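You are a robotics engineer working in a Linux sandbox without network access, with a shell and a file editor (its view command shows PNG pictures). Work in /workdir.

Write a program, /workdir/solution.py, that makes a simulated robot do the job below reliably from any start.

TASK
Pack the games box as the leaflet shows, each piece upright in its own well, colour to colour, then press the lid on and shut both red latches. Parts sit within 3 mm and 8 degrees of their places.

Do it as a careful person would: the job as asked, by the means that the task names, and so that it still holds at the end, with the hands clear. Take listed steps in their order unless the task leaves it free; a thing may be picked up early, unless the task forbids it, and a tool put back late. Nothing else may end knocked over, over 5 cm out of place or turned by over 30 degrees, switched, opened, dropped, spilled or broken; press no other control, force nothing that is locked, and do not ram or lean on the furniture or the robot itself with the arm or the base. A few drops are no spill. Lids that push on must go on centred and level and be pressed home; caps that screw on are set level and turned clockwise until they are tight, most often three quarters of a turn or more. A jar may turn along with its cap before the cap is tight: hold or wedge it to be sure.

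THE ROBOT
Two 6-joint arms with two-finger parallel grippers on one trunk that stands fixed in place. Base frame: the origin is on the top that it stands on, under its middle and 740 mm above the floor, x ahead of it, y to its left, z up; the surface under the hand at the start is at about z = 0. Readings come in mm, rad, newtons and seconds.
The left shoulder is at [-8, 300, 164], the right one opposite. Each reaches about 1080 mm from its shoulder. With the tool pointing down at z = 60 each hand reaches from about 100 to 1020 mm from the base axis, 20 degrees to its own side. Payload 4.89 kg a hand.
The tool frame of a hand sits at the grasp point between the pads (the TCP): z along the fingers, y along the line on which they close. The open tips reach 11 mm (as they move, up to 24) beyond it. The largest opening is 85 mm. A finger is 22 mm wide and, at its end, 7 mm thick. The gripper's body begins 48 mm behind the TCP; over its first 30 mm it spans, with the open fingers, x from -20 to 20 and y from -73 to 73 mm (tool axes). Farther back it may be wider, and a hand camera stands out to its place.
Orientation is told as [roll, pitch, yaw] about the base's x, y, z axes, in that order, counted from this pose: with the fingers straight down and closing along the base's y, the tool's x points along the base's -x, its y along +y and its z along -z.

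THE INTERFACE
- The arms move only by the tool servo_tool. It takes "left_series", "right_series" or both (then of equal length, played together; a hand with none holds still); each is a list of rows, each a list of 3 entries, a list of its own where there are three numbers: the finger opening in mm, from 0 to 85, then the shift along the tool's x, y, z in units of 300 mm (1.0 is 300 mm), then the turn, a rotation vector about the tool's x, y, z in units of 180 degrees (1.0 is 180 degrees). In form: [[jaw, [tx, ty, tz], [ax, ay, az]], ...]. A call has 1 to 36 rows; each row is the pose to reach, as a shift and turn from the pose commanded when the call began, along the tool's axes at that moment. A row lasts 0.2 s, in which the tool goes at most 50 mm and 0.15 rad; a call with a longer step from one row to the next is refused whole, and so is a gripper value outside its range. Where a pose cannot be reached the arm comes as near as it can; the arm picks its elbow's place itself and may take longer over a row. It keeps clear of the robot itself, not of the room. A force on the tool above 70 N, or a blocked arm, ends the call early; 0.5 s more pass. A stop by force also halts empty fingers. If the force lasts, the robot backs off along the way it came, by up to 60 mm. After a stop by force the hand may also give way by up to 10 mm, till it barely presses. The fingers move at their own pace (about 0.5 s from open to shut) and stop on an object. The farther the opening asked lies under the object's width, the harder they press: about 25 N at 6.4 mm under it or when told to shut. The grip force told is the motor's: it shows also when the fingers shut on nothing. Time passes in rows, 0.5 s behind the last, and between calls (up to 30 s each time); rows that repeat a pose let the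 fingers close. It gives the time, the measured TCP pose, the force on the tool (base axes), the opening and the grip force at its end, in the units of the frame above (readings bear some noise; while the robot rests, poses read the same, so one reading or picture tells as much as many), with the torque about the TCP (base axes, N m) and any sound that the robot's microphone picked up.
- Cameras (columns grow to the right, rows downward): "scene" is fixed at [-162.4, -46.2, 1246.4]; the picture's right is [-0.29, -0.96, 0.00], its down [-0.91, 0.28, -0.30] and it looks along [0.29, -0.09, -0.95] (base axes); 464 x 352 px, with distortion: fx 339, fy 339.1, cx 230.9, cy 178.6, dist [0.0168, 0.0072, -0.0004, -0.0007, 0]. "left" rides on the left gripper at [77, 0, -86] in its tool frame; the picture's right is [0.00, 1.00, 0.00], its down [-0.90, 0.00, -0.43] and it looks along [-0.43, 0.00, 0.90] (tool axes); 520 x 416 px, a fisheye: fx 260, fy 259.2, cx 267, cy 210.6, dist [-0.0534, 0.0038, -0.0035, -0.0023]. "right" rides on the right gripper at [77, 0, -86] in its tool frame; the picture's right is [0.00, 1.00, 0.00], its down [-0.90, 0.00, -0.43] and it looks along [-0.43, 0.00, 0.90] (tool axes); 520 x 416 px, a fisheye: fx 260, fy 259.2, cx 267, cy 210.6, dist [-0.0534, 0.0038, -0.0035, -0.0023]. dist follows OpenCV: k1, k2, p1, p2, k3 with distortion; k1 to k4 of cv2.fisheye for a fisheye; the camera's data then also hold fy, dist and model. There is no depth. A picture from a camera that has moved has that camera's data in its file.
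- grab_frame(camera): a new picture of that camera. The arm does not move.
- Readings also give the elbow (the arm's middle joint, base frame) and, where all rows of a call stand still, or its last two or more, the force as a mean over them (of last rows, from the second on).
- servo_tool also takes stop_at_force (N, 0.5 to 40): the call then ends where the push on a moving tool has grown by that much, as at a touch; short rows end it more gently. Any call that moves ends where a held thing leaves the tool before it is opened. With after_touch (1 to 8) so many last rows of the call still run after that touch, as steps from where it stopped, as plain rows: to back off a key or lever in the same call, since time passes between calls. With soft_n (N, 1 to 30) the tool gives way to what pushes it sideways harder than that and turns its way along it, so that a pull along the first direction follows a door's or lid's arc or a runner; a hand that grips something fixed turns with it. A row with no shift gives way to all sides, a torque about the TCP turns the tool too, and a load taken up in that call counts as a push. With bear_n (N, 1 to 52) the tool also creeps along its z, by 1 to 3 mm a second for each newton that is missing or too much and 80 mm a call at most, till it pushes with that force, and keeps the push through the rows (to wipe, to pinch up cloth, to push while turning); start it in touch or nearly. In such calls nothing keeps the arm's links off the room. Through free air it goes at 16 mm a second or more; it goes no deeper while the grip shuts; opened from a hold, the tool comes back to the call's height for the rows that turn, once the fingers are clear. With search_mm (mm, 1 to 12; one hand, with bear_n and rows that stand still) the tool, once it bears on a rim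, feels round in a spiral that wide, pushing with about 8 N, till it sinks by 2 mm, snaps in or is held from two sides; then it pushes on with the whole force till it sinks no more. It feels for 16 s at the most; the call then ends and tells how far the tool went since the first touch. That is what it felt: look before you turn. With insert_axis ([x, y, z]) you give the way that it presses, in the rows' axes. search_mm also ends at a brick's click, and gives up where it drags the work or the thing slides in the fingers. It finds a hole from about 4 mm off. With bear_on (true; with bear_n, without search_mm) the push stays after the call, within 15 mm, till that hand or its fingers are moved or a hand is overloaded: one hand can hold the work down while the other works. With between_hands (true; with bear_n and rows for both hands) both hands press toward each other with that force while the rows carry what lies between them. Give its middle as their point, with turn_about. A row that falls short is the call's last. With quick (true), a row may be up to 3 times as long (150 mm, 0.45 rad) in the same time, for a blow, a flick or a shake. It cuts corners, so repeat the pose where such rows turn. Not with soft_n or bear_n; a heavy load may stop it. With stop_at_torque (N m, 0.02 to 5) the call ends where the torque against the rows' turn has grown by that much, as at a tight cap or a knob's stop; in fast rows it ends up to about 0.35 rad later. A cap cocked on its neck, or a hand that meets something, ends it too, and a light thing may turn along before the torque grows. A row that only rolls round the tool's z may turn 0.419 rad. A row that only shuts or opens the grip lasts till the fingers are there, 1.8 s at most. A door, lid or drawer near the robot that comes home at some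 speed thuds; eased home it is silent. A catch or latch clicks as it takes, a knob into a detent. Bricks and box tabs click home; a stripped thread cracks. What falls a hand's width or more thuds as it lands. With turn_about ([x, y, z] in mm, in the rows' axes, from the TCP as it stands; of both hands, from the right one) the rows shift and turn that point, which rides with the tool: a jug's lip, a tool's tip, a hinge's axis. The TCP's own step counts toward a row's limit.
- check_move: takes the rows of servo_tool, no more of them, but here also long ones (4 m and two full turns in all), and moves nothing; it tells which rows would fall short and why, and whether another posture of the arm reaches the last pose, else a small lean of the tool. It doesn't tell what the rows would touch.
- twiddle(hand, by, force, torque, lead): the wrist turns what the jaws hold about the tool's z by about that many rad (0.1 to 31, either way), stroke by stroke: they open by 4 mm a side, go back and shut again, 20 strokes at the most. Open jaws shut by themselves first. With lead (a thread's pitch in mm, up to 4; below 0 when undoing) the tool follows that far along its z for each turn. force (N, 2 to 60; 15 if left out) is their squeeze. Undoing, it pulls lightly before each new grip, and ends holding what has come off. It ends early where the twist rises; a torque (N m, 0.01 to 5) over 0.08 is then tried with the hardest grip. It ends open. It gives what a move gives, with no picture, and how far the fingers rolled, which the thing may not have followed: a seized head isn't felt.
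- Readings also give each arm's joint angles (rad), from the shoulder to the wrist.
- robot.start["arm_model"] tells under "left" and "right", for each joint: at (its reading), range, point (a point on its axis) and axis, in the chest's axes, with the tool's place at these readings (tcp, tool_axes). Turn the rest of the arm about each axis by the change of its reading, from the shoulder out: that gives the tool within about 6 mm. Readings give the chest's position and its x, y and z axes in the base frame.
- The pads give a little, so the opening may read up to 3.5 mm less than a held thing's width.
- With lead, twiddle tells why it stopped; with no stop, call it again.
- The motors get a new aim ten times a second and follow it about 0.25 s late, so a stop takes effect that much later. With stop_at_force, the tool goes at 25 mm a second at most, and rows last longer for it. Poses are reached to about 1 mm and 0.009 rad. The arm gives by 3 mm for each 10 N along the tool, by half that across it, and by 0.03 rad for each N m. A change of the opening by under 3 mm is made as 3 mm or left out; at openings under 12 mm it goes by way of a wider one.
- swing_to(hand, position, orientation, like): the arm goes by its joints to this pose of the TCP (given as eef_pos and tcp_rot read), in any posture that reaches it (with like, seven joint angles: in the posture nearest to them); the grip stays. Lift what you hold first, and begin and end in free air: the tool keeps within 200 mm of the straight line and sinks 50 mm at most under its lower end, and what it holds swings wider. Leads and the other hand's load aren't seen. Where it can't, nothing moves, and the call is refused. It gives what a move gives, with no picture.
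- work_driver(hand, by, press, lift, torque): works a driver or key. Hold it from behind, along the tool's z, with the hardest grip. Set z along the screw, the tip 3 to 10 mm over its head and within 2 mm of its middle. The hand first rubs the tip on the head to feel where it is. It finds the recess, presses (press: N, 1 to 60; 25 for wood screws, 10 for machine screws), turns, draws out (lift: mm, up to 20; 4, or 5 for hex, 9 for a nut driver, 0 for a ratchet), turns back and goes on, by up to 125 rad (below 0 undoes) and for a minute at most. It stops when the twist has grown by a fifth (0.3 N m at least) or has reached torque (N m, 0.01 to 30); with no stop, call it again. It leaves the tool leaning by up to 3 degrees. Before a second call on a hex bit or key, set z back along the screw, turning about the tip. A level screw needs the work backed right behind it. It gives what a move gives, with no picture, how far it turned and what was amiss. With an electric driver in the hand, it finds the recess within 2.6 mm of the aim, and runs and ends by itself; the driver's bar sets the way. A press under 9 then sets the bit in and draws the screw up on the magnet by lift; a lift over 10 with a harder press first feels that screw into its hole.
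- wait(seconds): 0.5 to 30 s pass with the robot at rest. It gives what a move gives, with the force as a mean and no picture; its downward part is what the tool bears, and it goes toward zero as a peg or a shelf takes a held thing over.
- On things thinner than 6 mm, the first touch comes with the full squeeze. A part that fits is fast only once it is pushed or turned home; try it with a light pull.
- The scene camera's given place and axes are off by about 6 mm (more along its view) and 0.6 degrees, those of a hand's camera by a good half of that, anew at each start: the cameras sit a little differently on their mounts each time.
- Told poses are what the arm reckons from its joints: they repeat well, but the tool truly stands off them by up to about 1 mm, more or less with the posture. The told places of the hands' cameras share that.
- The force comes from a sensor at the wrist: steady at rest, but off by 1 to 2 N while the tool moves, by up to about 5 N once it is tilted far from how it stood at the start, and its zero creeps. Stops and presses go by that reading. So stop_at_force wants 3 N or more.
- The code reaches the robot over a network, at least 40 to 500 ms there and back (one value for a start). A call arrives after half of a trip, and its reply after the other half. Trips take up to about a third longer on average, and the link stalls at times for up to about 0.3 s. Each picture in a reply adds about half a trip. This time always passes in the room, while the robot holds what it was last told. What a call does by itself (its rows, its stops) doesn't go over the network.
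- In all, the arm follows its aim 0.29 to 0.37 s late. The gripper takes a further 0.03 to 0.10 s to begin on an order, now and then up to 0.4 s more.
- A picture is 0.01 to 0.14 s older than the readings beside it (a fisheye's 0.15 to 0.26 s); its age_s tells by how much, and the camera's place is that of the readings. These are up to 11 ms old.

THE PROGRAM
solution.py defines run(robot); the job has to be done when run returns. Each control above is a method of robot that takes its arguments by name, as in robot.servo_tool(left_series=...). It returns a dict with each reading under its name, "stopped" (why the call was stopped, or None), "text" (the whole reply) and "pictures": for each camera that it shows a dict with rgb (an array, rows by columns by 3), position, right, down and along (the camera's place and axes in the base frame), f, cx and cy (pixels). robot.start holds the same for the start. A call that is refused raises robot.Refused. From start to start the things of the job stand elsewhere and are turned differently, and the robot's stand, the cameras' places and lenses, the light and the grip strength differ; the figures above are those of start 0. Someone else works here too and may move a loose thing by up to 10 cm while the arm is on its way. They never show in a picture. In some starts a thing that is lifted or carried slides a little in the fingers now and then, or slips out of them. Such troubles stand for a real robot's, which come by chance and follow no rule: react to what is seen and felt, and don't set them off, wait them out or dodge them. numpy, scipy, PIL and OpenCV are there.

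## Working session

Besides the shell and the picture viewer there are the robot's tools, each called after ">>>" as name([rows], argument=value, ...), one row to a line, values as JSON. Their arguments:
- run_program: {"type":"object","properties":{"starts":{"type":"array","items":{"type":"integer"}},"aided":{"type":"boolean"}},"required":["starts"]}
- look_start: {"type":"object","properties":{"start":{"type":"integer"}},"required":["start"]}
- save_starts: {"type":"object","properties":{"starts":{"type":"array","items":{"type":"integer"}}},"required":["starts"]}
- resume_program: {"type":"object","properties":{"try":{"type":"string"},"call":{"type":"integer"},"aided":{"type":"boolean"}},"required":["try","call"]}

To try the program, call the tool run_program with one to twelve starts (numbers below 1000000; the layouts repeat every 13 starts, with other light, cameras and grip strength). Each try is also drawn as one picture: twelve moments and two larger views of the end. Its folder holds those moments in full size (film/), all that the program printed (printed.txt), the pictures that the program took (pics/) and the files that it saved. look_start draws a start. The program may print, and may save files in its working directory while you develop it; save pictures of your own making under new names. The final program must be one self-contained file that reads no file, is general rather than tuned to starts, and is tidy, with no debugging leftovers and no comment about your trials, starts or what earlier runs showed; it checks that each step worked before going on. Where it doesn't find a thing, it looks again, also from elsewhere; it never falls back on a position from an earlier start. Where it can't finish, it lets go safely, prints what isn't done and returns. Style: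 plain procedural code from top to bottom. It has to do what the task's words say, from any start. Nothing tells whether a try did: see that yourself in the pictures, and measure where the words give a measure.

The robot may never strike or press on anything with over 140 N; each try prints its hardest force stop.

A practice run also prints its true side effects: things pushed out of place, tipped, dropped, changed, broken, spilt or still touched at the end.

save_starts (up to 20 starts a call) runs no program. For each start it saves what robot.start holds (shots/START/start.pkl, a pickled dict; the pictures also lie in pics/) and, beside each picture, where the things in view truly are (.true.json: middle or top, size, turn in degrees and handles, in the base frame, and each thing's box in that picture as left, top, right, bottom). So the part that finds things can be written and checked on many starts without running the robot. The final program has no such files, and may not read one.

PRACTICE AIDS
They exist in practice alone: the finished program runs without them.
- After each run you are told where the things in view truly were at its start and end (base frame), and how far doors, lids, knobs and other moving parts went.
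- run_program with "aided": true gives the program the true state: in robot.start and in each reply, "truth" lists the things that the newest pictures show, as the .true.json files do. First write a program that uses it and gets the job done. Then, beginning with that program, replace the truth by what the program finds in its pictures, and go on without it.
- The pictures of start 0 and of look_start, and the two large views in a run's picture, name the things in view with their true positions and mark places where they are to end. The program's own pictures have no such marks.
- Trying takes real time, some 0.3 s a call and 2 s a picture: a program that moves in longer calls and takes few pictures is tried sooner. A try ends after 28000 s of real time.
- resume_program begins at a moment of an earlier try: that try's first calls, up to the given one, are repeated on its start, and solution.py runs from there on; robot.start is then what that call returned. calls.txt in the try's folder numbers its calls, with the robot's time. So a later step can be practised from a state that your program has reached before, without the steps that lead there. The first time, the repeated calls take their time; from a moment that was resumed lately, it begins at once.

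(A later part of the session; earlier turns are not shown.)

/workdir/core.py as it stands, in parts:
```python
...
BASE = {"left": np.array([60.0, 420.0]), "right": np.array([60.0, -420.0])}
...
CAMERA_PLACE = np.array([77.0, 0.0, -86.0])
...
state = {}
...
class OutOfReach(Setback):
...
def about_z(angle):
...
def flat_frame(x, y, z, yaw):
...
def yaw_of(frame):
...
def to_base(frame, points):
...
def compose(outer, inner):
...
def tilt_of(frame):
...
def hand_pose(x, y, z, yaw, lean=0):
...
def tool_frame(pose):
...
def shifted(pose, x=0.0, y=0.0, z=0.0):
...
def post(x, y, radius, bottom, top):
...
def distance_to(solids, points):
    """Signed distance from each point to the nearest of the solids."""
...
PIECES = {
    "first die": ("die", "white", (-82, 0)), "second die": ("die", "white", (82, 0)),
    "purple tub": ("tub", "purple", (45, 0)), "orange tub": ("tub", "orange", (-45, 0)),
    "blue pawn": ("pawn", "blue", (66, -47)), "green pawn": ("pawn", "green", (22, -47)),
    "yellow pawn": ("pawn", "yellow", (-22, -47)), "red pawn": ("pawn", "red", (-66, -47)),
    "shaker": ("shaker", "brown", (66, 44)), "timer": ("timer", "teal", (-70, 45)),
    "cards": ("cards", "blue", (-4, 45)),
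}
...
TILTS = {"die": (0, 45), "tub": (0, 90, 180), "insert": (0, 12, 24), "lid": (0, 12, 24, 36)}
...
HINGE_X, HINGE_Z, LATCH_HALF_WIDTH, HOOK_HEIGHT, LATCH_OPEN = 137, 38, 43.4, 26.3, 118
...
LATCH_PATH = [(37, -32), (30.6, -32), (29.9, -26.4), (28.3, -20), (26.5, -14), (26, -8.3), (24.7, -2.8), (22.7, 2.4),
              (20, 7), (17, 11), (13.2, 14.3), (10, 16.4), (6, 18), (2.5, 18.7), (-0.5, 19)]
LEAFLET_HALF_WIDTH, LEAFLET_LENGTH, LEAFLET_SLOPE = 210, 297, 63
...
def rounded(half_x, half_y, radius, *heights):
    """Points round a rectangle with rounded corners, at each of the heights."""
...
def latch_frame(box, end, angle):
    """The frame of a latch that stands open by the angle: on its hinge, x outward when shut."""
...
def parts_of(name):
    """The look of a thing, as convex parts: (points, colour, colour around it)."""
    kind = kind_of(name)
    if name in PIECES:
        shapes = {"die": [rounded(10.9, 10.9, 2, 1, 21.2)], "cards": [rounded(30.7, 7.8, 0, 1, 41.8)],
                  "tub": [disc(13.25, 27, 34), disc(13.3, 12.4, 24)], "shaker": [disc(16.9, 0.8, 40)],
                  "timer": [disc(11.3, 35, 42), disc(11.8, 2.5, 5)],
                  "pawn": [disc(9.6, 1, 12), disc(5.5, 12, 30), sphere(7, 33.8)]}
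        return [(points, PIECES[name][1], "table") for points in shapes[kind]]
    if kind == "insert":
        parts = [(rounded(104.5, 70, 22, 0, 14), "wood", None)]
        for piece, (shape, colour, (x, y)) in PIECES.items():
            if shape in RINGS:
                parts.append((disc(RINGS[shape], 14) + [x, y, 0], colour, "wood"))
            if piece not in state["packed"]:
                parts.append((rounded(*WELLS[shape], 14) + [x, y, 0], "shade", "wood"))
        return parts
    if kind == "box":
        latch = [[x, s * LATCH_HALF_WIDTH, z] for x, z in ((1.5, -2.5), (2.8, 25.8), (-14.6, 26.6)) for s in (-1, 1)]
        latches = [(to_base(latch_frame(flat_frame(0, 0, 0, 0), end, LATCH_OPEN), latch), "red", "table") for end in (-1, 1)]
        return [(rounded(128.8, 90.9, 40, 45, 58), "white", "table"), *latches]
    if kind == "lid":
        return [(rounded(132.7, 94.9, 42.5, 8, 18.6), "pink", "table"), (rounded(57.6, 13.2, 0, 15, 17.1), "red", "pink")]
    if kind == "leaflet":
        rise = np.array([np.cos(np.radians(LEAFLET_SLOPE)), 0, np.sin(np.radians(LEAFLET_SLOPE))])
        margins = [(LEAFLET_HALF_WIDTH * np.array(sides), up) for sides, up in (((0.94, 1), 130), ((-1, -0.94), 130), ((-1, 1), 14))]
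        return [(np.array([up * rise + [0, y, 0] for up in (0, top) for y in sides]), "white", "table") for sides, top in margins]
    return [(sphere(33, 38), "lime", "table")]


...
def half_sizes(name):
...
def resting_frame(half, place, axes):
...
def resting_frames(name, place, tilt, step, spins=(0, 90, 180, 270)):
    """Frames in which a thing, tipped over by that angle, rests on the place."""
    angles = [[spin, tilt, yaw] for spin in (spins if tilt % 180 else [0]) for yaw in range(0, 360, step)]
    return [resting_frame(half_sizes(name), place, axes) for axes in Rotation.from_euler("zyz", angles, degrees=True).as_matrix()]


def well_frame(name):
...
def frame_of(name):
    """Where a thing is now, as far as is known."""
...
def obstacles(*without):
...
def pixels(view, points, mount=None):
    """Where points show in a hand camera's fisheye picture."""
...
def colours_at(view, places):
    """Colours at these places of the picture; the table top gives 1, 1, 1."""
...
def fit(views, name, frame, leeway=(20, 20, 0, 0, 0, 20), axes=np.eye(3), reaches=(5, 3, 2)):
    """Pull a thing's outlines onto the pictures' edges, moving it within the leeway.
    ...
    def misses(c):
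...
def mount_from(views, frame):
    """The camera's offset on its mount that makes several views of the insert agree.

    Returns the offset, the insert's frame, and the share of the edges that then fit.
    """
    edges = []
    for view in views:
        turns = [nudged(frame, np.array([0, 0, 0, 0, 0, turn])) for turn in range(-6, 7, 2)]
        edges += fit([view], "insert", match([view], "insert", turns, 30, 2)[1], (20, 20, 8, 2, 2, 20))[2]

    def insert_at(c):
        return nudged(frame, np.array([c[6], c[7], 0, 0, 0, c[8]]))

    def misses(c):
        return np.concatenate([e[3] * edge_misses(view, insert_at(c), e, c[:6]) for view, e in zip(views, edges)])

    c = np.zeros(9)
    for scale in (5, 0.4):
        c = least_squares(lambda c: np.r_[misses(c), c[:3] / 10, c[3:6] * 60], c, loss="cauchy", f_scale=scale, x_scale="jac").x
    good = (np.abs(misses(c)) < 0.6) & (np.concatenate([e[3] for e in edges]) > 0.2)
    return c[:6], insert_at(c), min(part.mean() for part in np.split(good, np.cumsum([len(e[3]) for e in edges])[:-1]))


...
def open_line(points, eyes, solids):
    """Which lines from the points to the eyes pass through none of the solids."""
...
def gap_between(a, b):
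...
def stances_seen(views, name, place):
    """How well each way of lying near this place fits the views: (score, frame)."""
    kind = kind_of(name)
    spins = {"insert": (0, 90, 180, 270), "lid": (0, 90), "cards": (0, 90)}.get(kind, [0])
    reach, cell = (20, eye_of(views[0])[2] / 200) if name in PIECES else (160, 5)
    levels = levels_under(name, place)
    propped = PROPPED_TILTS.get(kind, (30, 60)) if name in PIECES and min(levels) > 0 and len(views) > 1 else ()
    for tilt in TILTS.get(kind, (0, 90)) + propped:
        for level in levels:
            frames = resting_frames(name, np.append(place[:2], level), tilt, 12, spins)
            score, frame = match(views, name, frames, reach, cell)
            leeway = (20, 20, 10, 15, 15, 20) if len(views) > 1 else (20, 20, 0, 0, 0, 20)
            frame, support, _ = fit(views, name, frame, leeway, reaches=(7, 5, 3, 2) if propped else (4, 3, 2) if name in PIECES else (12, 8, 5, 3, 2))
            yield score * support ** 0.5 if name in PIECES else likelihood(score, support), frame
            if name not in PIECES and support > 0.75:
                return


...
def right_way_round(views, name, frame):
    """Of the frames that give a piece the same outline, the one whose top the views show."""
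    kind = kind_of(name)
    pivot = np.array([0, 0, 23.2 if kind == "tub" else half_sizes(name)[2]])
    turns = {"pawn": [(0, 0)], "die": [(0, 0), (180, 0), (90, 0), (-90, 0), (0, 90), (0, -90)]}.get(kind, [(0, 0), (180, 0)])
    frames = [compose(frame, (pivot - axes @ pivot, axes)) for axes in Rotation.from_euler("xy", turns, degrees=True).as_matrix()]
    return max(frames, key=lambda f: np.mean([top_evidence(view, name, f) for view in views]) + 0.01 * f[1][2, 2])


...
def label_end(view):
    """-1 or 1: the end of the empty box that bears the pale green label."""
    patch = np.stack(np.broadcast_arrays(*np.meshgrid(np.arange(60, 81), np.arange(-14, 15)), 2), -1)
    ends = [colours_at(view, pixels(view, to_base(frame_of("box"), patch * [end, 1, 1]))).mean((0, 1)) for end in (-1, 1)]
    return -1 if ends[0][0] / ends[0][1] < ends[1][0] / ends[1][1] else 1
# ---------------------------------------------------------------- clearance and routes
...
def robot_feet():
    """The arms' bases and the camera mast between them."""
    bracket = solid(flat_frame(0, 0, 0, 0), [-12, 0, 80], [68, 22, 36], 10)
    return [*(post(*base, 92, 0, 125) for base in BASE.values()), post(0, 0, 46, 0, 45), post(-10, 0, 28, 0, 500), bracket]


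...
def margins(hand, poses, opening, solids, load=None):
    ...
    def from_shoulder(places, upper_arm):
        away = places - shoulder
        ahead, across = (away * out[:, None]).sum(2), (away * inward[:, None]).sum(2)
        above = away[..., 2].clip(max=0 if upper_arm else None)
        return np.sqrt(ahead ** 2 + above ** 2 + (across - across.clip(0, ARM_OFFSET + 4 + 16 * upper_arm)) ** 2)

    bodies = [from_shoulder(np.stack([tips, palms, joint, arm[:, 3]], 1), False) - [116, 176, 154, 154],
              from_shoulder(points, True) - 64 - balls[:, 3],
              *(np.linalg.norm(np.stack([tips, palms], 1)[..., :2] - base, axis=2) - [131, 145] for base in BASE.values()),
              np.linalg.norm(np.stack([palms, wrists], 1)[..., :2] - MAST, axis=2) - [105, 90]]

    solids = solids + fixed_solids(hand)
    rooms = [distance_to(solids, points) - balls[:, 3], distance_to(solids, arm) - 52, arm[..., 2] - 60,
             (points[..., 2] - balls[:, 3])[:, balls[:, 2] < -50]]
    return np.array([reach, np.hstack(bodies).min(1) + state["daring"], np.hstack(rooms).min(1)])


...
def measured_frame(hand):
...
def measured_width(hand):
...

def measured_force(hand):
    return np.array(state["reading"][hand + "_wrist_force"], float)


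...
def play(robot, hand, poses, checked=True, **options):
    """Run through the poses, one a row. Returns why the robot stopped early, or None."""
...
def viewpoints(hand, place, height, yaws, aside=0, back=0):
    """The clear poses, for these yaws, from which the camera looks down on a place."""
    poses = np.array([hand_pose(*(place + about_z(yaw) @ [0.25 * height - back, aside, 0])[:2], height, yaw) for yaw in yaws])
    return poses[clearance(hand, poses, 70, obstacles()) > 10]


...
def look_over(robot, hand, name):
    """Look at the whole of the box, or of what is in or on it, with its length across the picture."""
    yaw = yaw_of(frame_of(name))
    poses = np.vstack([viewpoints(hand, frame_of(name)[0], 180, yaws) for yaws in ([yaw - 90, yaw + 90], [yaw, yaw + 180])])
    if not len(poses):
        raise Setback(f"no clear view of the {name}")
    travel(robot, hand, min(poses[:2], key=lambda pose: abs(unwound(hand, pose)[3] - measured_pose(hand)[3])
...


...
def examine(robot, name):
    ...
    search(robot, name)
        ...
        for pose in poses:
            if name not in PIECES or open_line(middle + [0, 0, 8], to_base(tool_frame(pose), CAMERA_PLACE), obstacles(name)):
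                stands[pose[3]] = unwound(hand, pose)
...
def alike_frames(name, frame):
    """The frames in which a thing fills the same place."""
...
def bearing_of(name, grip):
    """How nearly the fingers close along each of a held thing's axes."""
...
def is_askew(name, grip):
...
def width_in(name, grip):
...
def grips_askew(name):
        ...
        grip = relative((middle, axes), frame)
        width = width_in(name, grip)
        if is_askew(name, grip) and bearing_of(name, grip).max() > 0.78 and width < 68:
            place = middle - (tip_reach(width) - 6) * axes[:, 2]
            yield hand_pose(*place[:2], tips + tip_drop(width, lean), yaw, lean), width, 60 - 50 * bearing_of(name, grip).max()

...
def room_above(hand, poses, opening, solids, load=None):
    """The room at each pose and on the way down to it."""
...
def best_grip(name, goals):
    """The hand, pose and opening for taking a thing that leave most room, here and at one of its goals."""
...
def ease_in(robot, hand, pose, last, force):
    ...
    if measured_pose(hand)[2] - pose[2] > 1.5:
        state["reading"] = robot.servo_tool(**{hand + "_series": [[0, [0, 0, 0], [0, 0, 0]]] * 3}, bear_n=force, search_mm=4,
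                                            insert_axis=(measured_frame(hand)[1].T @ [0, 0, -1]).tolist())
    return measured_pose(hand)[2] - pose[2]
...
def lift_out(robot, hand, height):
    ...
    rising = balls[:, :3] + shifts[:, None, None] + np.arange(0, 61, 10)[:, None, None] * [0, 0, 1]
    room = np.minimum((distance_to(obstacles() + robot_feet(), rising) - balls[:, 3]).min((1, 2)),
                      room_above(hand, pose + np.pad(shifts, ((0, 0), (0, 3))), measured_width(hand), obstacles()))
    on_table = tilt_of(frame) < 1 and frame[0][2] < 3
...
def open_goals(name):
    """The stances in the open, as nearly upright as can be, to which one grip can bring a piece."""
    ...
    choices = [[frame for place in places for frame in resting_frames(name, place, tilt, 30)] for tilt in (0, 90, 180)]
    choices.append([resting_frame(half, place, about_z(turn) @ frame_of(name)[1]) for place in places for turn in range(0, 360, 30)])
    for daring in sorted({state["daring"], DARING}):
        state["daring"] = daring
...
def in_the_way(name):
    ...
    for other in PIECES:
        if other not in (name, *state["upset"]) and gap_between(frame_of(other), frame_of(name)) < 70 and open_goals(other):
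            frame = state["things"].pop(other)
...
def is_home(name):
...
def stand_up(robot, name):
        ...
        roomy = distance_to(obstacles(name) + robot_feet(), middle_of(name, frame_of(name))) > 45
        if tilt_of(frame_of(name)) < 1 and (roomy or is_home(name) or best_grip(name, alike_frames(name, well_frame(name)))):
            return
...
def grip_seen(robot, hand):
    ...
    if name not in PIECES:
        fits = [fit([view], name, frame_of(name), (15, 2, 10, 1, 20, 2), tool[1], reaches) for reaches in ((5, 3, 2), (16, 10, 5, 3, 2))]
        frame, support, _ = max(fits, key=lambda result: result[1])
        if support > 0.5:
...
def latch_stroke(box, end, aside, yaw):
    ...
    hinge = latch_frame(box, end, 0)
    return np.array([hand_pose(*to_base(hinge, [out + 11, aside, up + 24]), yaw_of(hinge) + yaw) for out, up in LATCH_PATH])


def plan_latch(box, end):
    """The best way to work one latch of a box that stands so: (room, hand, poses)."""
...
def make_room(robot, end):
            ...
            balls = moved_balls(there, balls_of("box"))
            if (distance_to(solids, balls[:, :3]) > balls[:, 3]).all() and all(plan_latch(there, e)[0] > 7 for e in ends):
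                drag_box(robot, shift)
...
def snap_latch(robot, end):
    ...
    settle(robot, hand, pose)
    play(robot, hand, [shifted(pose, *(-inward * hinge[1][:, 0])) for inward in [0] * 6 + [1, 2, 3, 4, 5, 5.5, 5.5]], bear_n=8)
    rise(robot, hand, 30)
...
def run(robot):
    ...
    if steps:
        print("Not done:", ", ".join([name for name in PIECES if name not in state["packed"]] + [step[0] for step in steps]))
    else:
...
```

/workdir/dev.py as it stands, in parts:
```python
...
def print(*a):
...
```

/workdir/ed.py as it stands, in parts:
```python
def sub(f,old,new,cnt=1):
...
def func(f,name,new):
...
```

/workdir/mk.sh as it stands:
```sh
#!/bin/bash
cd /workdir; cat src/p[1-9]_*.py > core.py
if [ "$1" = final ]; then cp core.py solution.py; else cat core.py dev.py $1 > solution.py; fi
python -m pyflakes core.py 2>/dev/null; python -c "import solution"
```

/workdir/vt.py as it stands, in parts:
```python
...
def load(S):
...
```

```bash
cd /workdir && cp -r src src_v3 && python - <<'E'
from ed import *
func(5,'measured_force','')
sub(2,'''        latches = [(to_base(latch_frame(flat_frame(0, 0, 0, 0), end, LATCH_OPEN), latch), "red", "table") for end in (-1, 1)]
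        return [(rounded(128.8, 90.9, 40, 45, 58), "white", "table"), *latches]''',
'''        hinges = [latch_frame(flat_frame(0, 0, 0, 0), end, LATCH_OPEN) for end in (-1, 1)]
        latches = [(to_base(hinge, latch), "red", "table") for hinge in hinges]
        return [(rounded(128.8, 90.9, 40, 45, 58), "white", "table"), *latches]''')
sub(2,'''        return [(rounded(132.7, 94.9, 42.5, 8, 18.6), "pink", "table"), (rounded(57.6, 13.2, 0, 15, 17.1), "red", "pink")]''',
'''        return [(rounded(132.7, 94.9, 42.5, 8, 18.6), "pink", "table"),
                (rounded(57.6, 13.2, 0, 15, 17.1), "red", "pink")]''')
sub(2,'''        margins = [(LEAFLET_HALF_WIDTH * np.array(sides), up) for sides, up in (((0.94, 1), 130), ((-1, -0.94), 130), ((-1, 1), 14))]
        return [(np.array([up * rise + [0, y, 0] for up in (0, top) for y in sides]), "white", "table") for sides, top in margins]''',
'''        borders = [((0.94, 1), 130), ((-1, -0.94), 130), ((-1, 1), 14)]
        return [(np.array([up * rise + [0, LEAFLET_HALF_WIDTH * side, 0] for up in (0, top) for side in sides]),
                 "white", "table") for sides, top in borders]''')
sub(2,'''    return [resting_frame(half_sizes(name), place, axes) for axes in Rotation.from_euler("zyz", angles, degrees=True).as_matrix()]''',
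'''    stances = Rotation.from_euler("zyz", angles, degrees=True).as_matrix()
    return [resting_frame(half_sizes(name), place, axes) for axes in stances]''')
sub(3,'''        c = least_squares(lambda c: np.r_[misses(c), c[:3] / 10, c[3:6] * 60], c, loss="cauchy", f_scale=scale, x_scale="jac").x''',
'''        c = least_squares(lambda c: np.r_[misses(c), c[:3] / 10, c[3:6] * 60], c,
                          loss="cauchy", f_scale=scale, x_scale="jac").x''')
sub(3,'''    for tilt in TILTS.get(kind, (0, 90)) + propped:''','''    leeway = (20, 20, 10, 15, 15, 20) if len(views) > 1 else (20, 20, 0, 0, 0, 20)
    reaches = (7, 5, 3, 2) if propped else (4, 3, 2) if name in PIECES else (12, 8, 5, 3, 2)
    for tilt in TILTS.get(kind, (0, 90)) + propped:''')
sub(3,'''            leeway = (20, 20, 10, 15, 15, 20) if len(views) > 1 else (20, 20, 0, 0, 0, 20)
            frame, support, _ = fit(views, name, frame, leeway, reaches=(7, 5, 3, 2) if propped else (4, 3, 2) if name in PIECES else (12, 8, 5, 3, 2))''',
'''            frame, support, _ = fit(views, name, frame, leeway, reaches=reaches)''')
sub(3,'''    turns = {"pawn": [(0, 0)], "die": [(0, 0), (180, 0), (90, 0), (-90, 0), (0, 90), (0, -90)]}.get(kind, [(0, 0), (180, 0)])
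    frames = [compose(frame, (pivot - axes @ pivot, axes)) for axes in Rotation.from_euler("xy", turns, degrees=True).as_matrix()]''',
'''    turns = [(0, 0), (180, 0), (90, 0), (-90, 0), (0, 90), (0, -90)][:{"pawn": 1, "die": 6}.get(kind, 2)]
    frames = [compose(frame, (pivot - axes @ pivot, axes))
              for axes in Rotation.from_euler("xy", turns, degrees=True).as_matrix()]''')
sub(3,'''    ends = [colours_at(view, pixels(view, to_base(frame_of("box"), patch * [end, 1, 1]))).mean((0, 1)) for end in (-1, 1)]''',
'''    ends = [colours_at(view, pixels(view, to_base(frame_of("box"), patch * [end, 1, 1]))).mean((0, 1))
            for end in (-1, 1)]''')
sub(4,'''    return [*(post(*base, 92, 0, 125) for base in BASE.values()), post(0, 0, 46, 0, 45), post(-10, 0, 28, 0, 500), bracket]''',
'''    bases = [post(*base, 92, 0, 125) for base in BASE.values()]
    return [*bases, post(0, 0, 46, 0, 45), post(-10, 0, 28, 0, 500), bracket]''')
sub(4,'''              *(np.linalg.norm(np.stack([tips, palms], 1)[..., :2] - base, axis=2) - [131, 145] for base in BASE.values()),''',
'''              *(np.linalg.norm(np.stack([tips, palms], 1)[..., :2] - base, axis=2) - [131, 145]
                for base in BASE.values()),''')
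sub(6,'''    poses = np.array([hand_pose(*(place + about_z(yaw) @ [0.25 * height - back, aside, 0])[:2], height, yaw) for yaw in yaws])''',
'''    offset = [0.25 * height - back, aside, 0]
    poses = np.array([hand_pose(*(place + about_z(yaw) @ offset)[:2], height, yaw) for yaw in yaws])''')
sub(6,'''    poses = np.vstack([viewpoints(hand, frame_of(name)[0], 180, yaws) for yaws in ([yaw - 90, yaw + 90], [yaw, yaw + 180])])''',
'''    poses = viewpoints(hand, frame_of(name)[0], 180, [yaw - 90, yaw + 90, yaw, yaw + 180])''')
sub(6,'''            if name not in PIECES or open_line(middle + [0, 0, 8], to_base(tool_frame(pose), CAMERA_PLACE), obstacles(name)):''',
'''            camera = to_base(tool_frame(pose), CAMERA_PLACE)
            if name not in PIECES or open_line(middle + [0, 0, 8], camera, obstacles(name)):''')
sub(6,'''        if is_askew(name, grip) and bearing_of(name, grip).max() > 0.78 and width < 68:''','''        if is_askew(name, grip) and squareness > 0.78 and width < 68:''')
sub(6,'''        width = width_in(name, grip)
        if is_askew(name, grip) and squareness''','''        width, squareness = width_in(name, grip), bearing_of(name, grip).max()
        if is_askew(name, grip) and squareness''')
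sub(6,'60 - 50 * bearing_of(name, grip).max()','60 - 50 * squareness')
sub(6,'''        state["reading"] = robot.servo_tool(**{hand + "_series": [[0, [0, 0, 0], [0, 0, 0]]] * 3}, bear_n=force, search_mm=4,
                                            insert_axis=(measured_frame(hand)[1].T @ [0, 0, -1]).tolist())''',
'''        still, down = [[0, [0, 0, 0], [0, 0, 0]]] * 3, (measured_frame(hand)[1].T @ [0, 0, -1]).tolist()
        state["reading"] = robot.servo_tool(**{hand + "_series": still}, bear_n=force, search_mm=4, insert_axis=down)''')
sub(6,'''    room = np.minimum((distance_to(obstacles() + robot_feet(), rising) - balls[:, 3]).min((1, 2)),
                      room_above(hand, pose + np.pad(shifts, ((0, 0), (0, 3))), measured_width(hand), obstacles()))''',
'''    room = np.minimum((distance_to(obstacles() + robot_feet(), rising) - balls[:, 3]).min((1, 2)),
                      room_above(hand, pose + np.pad(shifts, ((0, 0), (0, 3))), measured_width(hand), obstacles()))''')
sub(6,'''    choices.append([resting_frame(half, place, about_z(turn) @ frame_of(name)[1]) for place in places for turn in range(0, 360, 30)])''',
'''    choices.append([resting_frame(half, place, about_z(turn) @ frame_of(name)[1])
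                    for place in places for turn in range(0, 360, 30)])''')
sub(6,'''        if other not in (name, *state["upset"]) and gap_between(frame_of(other), frame_of(name)) < 70 and open_goals(other):''',
'''        near = gap_between(frame_of(other), frame_of(name)) < 70
        if near and other not in (name, *state["upset"]) and open_goals(other):''')
sub(6,'''        if tilt_of(frame_of(name)) < 1 and (roomy or is_home(name) or best_grip(name, alike_frames(name, well_frame(name)))):''',
'''        upright = tilt_of(frame_of(name)) < 1
        if upright and (roomy or is_home(name) or best_grip(name, alike_frames(name, well_frame(name)))):''')
sub(7,'''        fits = [fit([view], name, frame_of(name), (15, 2, 10, 1, 20, 2), tool[1], reaches) for reaches in ((5, 3, 2), (16, 10, 5, 3, 2))]''',
'''        fits = [fit([view], name, frame_of(name), (15, 2, 10, 1, 20, 2), tool[1], reaches)
                for reaches in ((5, 3, 2), (16, 10, 5, 3, 2))]''')
sub(7,'''    return np.array([hand_pose(*to_base(hinge, [out + 11, aside, up + 24]), yaw_of(hinge) + yaw) for out, up in LATCH_PATH])''',
'''    return np.array([hand_pose(*to_base(hinge, [out + 11, aside, up + 24]), yaw_of(hinge) + yaw)
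                     for out, up in LATCH_PATH])''')
sub(7,'''            if (distance_to(solids, balls[:, :3]) > balls[:, 3]).all() and all(plan_latch(there, e)[0] > 7 for e in ends):''',
'''            clear = (distance_to(solids, balls[:, :3]) > balls[:, 3]).all()
            if clear and all(plan_latch(there, side)[0] > 7 for side in ends):''')
sub(7,'''    play(robot, hand, [shifted(pose, *(-inward * hinge[1][:, 0])) for inward in [0] * 6 + [1, 2, 3, 4, 5, 5.5, 5.5]], bear_n=8)''',
'''    stroke = [shifted(pose, *(-inward * hinge[1][:, 0])) for inward in [0] * 6 + [1, 2, 3, 4, 5, 5.5, 5.5]]
    play(robot, hand, stroke, bear_n=8)''')
sub(7,'''        print("Not done:", ", ".join([name for name in PIECES if name not in state["packed"]] + [step[0] for step in steps]))''',
'''        unpacked = [name for name in PIECES if name not in state["packed"]]
        print("Not done:", ", ".join(unpacked + [label for label, _ in steps]))''')
sub(1,'"cards": ("cards", "blue", (-4, 45))','"cards": ("cards", "blue", (-4, 45))') if False else None
E
./mk.sh && awk 'length>120{print FILENAME":"FNR": "$0}' src/*.py; grep -n '"cards"' src/*.py | head -30; grep -n 'Setback(f' src/*.py
```

```text
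src/p6_hold.py:298:     shifts = np.array([about_z(angle) @ [distance, 0, 0] for distance in (0, 5, 10, 15, 20) for angle in range(0, 360, 30)])
src/p2_things.py:21:    "cards": ("cards", "blue", (-4, 45)),
src/p2_things.py:26:    "shaker": (17, 17, 40, 17), "timer": (12, 12, 42, 12), "cards": (31, 8, 42, 1),
src/p2_things.py:31:         "shaker": (17.7, 17.7, 17.7), "timer": (12.7, 12.7, 12.7), "cards": (31.8, 8.8, 0)}
src/p2_things.py:33:SYMMETRY = {"die": 90, "cards": 180, "insert": 180, "lid": 180}
src/p2_things.py:36:         "timer": (24, 18, 6), "cards": (16, 18, 22), "insert": (12, 18, 0), "lid": (27, 10.2, 40)}
src/p2_things.py:78:        shapes = {"die": [rounded(10.9, 10.9, 2, 1, 21.2)], "cards": [rounded(30.7, 7.8, 0, 1, 41.8)],
src/p3_see.py:281:        reach = 34 if kind in ("cards", "timer") else 20
src/p3_see.py:349:    spins = {"insert": (0, 90, 180, 270), "lid": (0, 90), "cards": (0, 90)}.get(kind, [0])
src/p3_see.py:392:    if kind == "cards" and abs(sight[1]) > 0.3:
src/p6_hold.py:129:    if axis == 2 or axis == 0 and name == "cards":
src/p6_hold.py:152:    for turn in range(0, 360, 90 if name == "cards" else SYMMETRY.get(kind_of(name), 15)):
src/p6_hold.py:154:        by_ends = name == "cards" and turn % 180 > 0
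src/p7_job.py:11:    for name in ("leaflet", "ball", "lid", "box", "insert", "cards", *list(PIECES)[:-1]):
src/p5_move.py:41:    raise Setback(f"the {name} slipped out of the fingers")
src/p5_move.py:105:        raise Setback(f"the {hand} hand did not arrive: {stopped}")
src/p6_hold.py:22:        raise Setback(f"no clear view of the {name}")
src/p6_hold.py:54:    raise Setback(f"the {name} is nowhere to be seen")
src/p6_hold.py:61:        raise Setback(f"the {name} cannot be put right")
src/p6_hold.py:74:        raise Setback(f"no clear view of the {name}")
src/p6_hold.py:80:        raise Setback(f"it is not clear how the {name} lies")
src/p6_hold.py:94:    raise Setback(f"the {name} could not be measured")
src/p6_hold.py:106:        raise Setback(f"the {hand} hand cannot look at the insert")
src/p6_hold.py:115:        raise Setback(f"the {hand} camera's views of the insert disagree")
src/p6_hold.py:259:            raise Setback(f"no room to take the {name}")
src/p6_hold.py:322:            raise Setback(f"the {name} is not to be seen in its place")
src/p6_hold.py:331:        raise Setback(f"the {name} does not stay in one place")
src/p6_hold.py:337:            raise Setback(f"the fingers met something over the {name}")
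src/p6_hold.py:341:        raise Setback(f"the fingers did not get round the {name}")
src/p6_hold.py:347:        raise Setback(f"the fingers missed the {name}")
src/p6_hold.py:415:        raise Setback(f"no room to take or push the {name}")
src/p6_hold.py:478:    raise Setback(f"the {name} does not stay on its foot")
src/p7_job.py:22:        raise Setback(f"the {name} is no longer held properly")
src/p7_job.py:89:        raise Setback(f"the {name} does not go into its well")
src/p7_job.py:95:        raise Setback(f"the {name} does not stand in its well")
```

```bash
cd /workdir && python - <<'E'
from ed import *
sub(2,'"cards": ("cards", "blue", (-4, 45))','"card pack": ("cards", "blue", (-4, 45))')
sub(6,'name == "cards"','name == "card pack"',0)
sub(7,'"insert", "cards", *list','"insert", "card pack", *list')
sub(6,'''    shifts = np.array([about_z(angle) @ [distance, 0, 0] for distance in (0, 5, 10, 15, 20) for angle in range(0, 360, 30)])''',
'''    shifts = np.array([about_z(angle) @ [length, 0, 0] for length in range(0, 21, 5) for angle in range(0, 360, 30)])''')
E
./mk.sh; grep -n 'cards' dev.py vt.py ds.py t41.py inj.py | head; cat vt.py | head -60; cat t46.py; python - <<'E'
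import pickle,numpy as np
TH=pickle.load(open('/workdir/things.pkl','rb'))
import core
for s,t in TH.items():
    print(s%13,' '.join('%s(%.0f,%.0f,%.0f)'%(n,*t[n][0][:2],core.yaw_of(t[n])) for n in ('box','insert','lid','leaflet','ball') if n in t))
E
```

```text
vt.py:32:TN={'insert':'wooden insert','box':'games box','lid':'games box lid','leaflet':'games box leaflet','ball':'tennis ball','die':'die','tub':'counter tub','pawn':'pawn','shaker':'dice shaker','timer':'sand timer','cards':'card pack'}
inj.py:23:    T=[t for TT in _T[-3:] for t in TT if t['name']=={'die':'die','tub':'counter tub','pawn':'pawn','shaker':'dice shaker','timer':'sand timer','cards':'card pack','lid':'games box lid','insert':'wooden insert'}[kind_of(name)]]
import pickle,time,sys,glob
exec(''.join(open(f).read() for f in sorted(glob.glob('/workdir/src/p[1-9]_*.py'))))
from cam import sheet
np.set_printoptions(suppress=True,precision=2,linewidth=200)
def fresh():
    state.clear(); state.update(hand='right', held=None, things={}, packed=[], table={}, calibrated=set(),barred={h:[] for h in SIDE},upset=set(),daring=0,examined=[],origins={},jaw=dict.fromkeys(SIDE, 85.0), pictures=dict.fromkeys(SIDE, 0),bias={hand: np.zeros(3) for hand in SIDE}, mount={hand: np.zeros(6) for hand in SIDE})
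def mkview(sh):
    pic=sh['pic']; b=hand_balls(sh['width']); b[:,:3]=to_base((sh['p'],sh['R']),b[:,:3])
    return dict(pic,rgb=pic['rgb'].astype(np.float32),axes=np.array([pic['right'],pic['down'],pic['along']]),hand=sh['hand'],balls=b,tag=sh['tag'],truth=sh['truth'],tool=(sh['p'],sh['R']))
def load(S):
    fresh(); V=[mkview(s) for s in S]
    for h in SIDE:
        vs=[v for v in V if v['hand']==h and v['tag']=='survey'] or [v for v in V if v['hand']==h]
        if vs: state['table'][h]=table_colour(vs)
    return V
def getlook(run,i):
    d=pickle.load(open(glob.glob(f'/workdir/runs/{run}*')[0]+'/look%03d.pkl'%i,'rb')); fresh(); state.update(d["state"])
    return dict(d['view'],rgb=d['view']['rgb'].astype(np.float32),tag=d['tag'],truth=d['truth'],calls=d['calls'])
def nlooks(run): return len(glob.glob(glob.glob(f'/workdir/runs/{run}*')[0]+'/look*.pkl'))
def rgb(v,g=1.2): return np.clip(v['rgb']*g,0,255).astype(np.uint8)
def draw(view,name,frame,sc=3,edges=None,pad=14,im=None):
    if edges is None: edges=find_edges(view,name,frame,2)
    u=pixels(view,to_base(frame,edges[0]))
    big=cv2.resize(np.clip(view['rgb']*1.3,0,255).astype(np.uint8),None,fx=sc,fy=sc,interpolation=cv2.INTER_CUBIC)
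    m=edge_misses(view,frame,edges)
    for p,w,e,pl in zip(u,edges[3],m,edges[2]):
        c=(0,255,0) if (w>.2 and abs(e)<.8) else ((255,255,0) if w>.2 else (255,0,255))
        cv2.circle(big,tuple(np.round(((p+.5)*sc-.5)*16).astype(int)),12 if sc>2 else 8,c,-1,cv2.LINE_AA,4)
    if not len(u): return big
    a=np.maximum((u.min(0)-pad)*sc,0).astype(int); b=((u.max(0)+pad)*sc).astype(int)
    return big[a[1]:b[1],a[0]:b[0]]
TN={'insert':'wooden insert','box':'games box','lid':'games box lid','leaflet':'games box leaflet','ball':'tennis ball','die':'die','tub':'counter tub','pawn':'pawn','shaker':'dice shaker','timer':'sand timer','cards':'card pack'}
from vt import *
TH=pickle.load(open('things.pkl','rb'))
G={}
for s in TH:
    fresh(); state['things']=dict(TH[s])
    P=[n for n in PIECES if n in TH[s]]
    for n in P:
        p=frame_of(n)[0][None]+[0,0,5]; r=SIZES[kind_of(n)][0]
        for k in ('box','lid','insert','leaflet','ball'):
            if k in TH[s]:
                S=[solid(frame_of(k),[0,0,5],[*SIZES[k][:2],50],0 if k!='ball' else 60)] if k!='leaflet' else solids_of(k,frame_of(k))
                G.setdefault(k,[]).append(distance_to(S,p)[0]-r)
        G.setdefault('mast',[]).append(np.hypot(*p[0,:2])-r)
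        G.setdefault('base',[]).append(min(np.linalg.norm(p[0,:2]-b) for b in BASE.values())-r)
        G.setdefault('piece',[]).append(min(gap_between(frame_of(n),frame_of(m))-r-SIZES[kind_of(m)][0] for m in P if m!=n))
        G.setdefault('x',[]).append(p[0,0]); G.setdefault('-x',[]).append(-p[0,0]); G.setdefault('y',[]).append(p[0,1]); G.setdefault('-y',[]).append(-p[0,1])
    print(s%13,*['%s(%.0f,%.0f,%.0f)'%(k,*TH[s][k][0][:2],yaw_of(TH[s][k])) for k in ('box','lid','insert','leaflet','ball') if k in TH[s]])
for k in G: print(k,np.sort(G[k])[:8].round())
import matplotlib; matplotlib.use('Agg'); import matplotlib.pyplot as plt
plt.figure(figsize=(8,6))
for s in TH:
    for n in PIECES:
        if n in TH[s]: plt.plot(-TH[s][n][0][1],TH[s][n][0][0],'k.')
plt.axis('equal'); plt.savefig('v/a.png',dpi=70)
0 box(196,95,108) insert(489,-269,-36) lid(309,407,7) leaflet(484,121,0) ball(309,-461,-10)
1 box(229,86,9) insert(538,-215,-177) lid(316,445,2) leaflet(496,177,-0) ball(284,-342,1)
2 box(255,160,90) insert(558,-203,-20) lid(291,465,2) leaflet(484,137,2) ball(362,-416,-13)
3 box(246,42,88) insert(513,-343,-164) lid(292,346,0) leaflet(470,96,0) ball(303,-485,12)
4 box(279,118,90) insert(527,-218,-55) lid(311,421,2) leaflet(471,170,0) ball(307,-406,13)
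5 box(264,156,88) insert(538,-220,-99) lid(305,462,0) leaflet(481,146,1) ball(339,-383,8)
6 box(306,181,0) insert(536,-228,142) lid(281,398,1) leaflet(455,161,-1) ball(300,-391,1)
7 box(303,221,170) insert(485,-190,-165) lid(317,461,177) leaflet(483,171,0) ball(289,-395,-5)
8 box(318,-21,-0) insert(491,-255,80) lid(299,367,5) leaflet(474,97,0) ball(306,-458,-2)
9 box(277,145,91) insert(501,-214,-150) lid(305,450,2) leaflet(483,166,0) ball(274,-430,-0)
11 box(295,91,90) insert(441,-207,-91) lid(333,394,2) leaflet(491,184,1) ball(243,-420,2)
12 box(270,116,91) insert(443,-206,-88) lid(294,421,3) leaflet(486,222,-0) ball(305,-355,-1)
```

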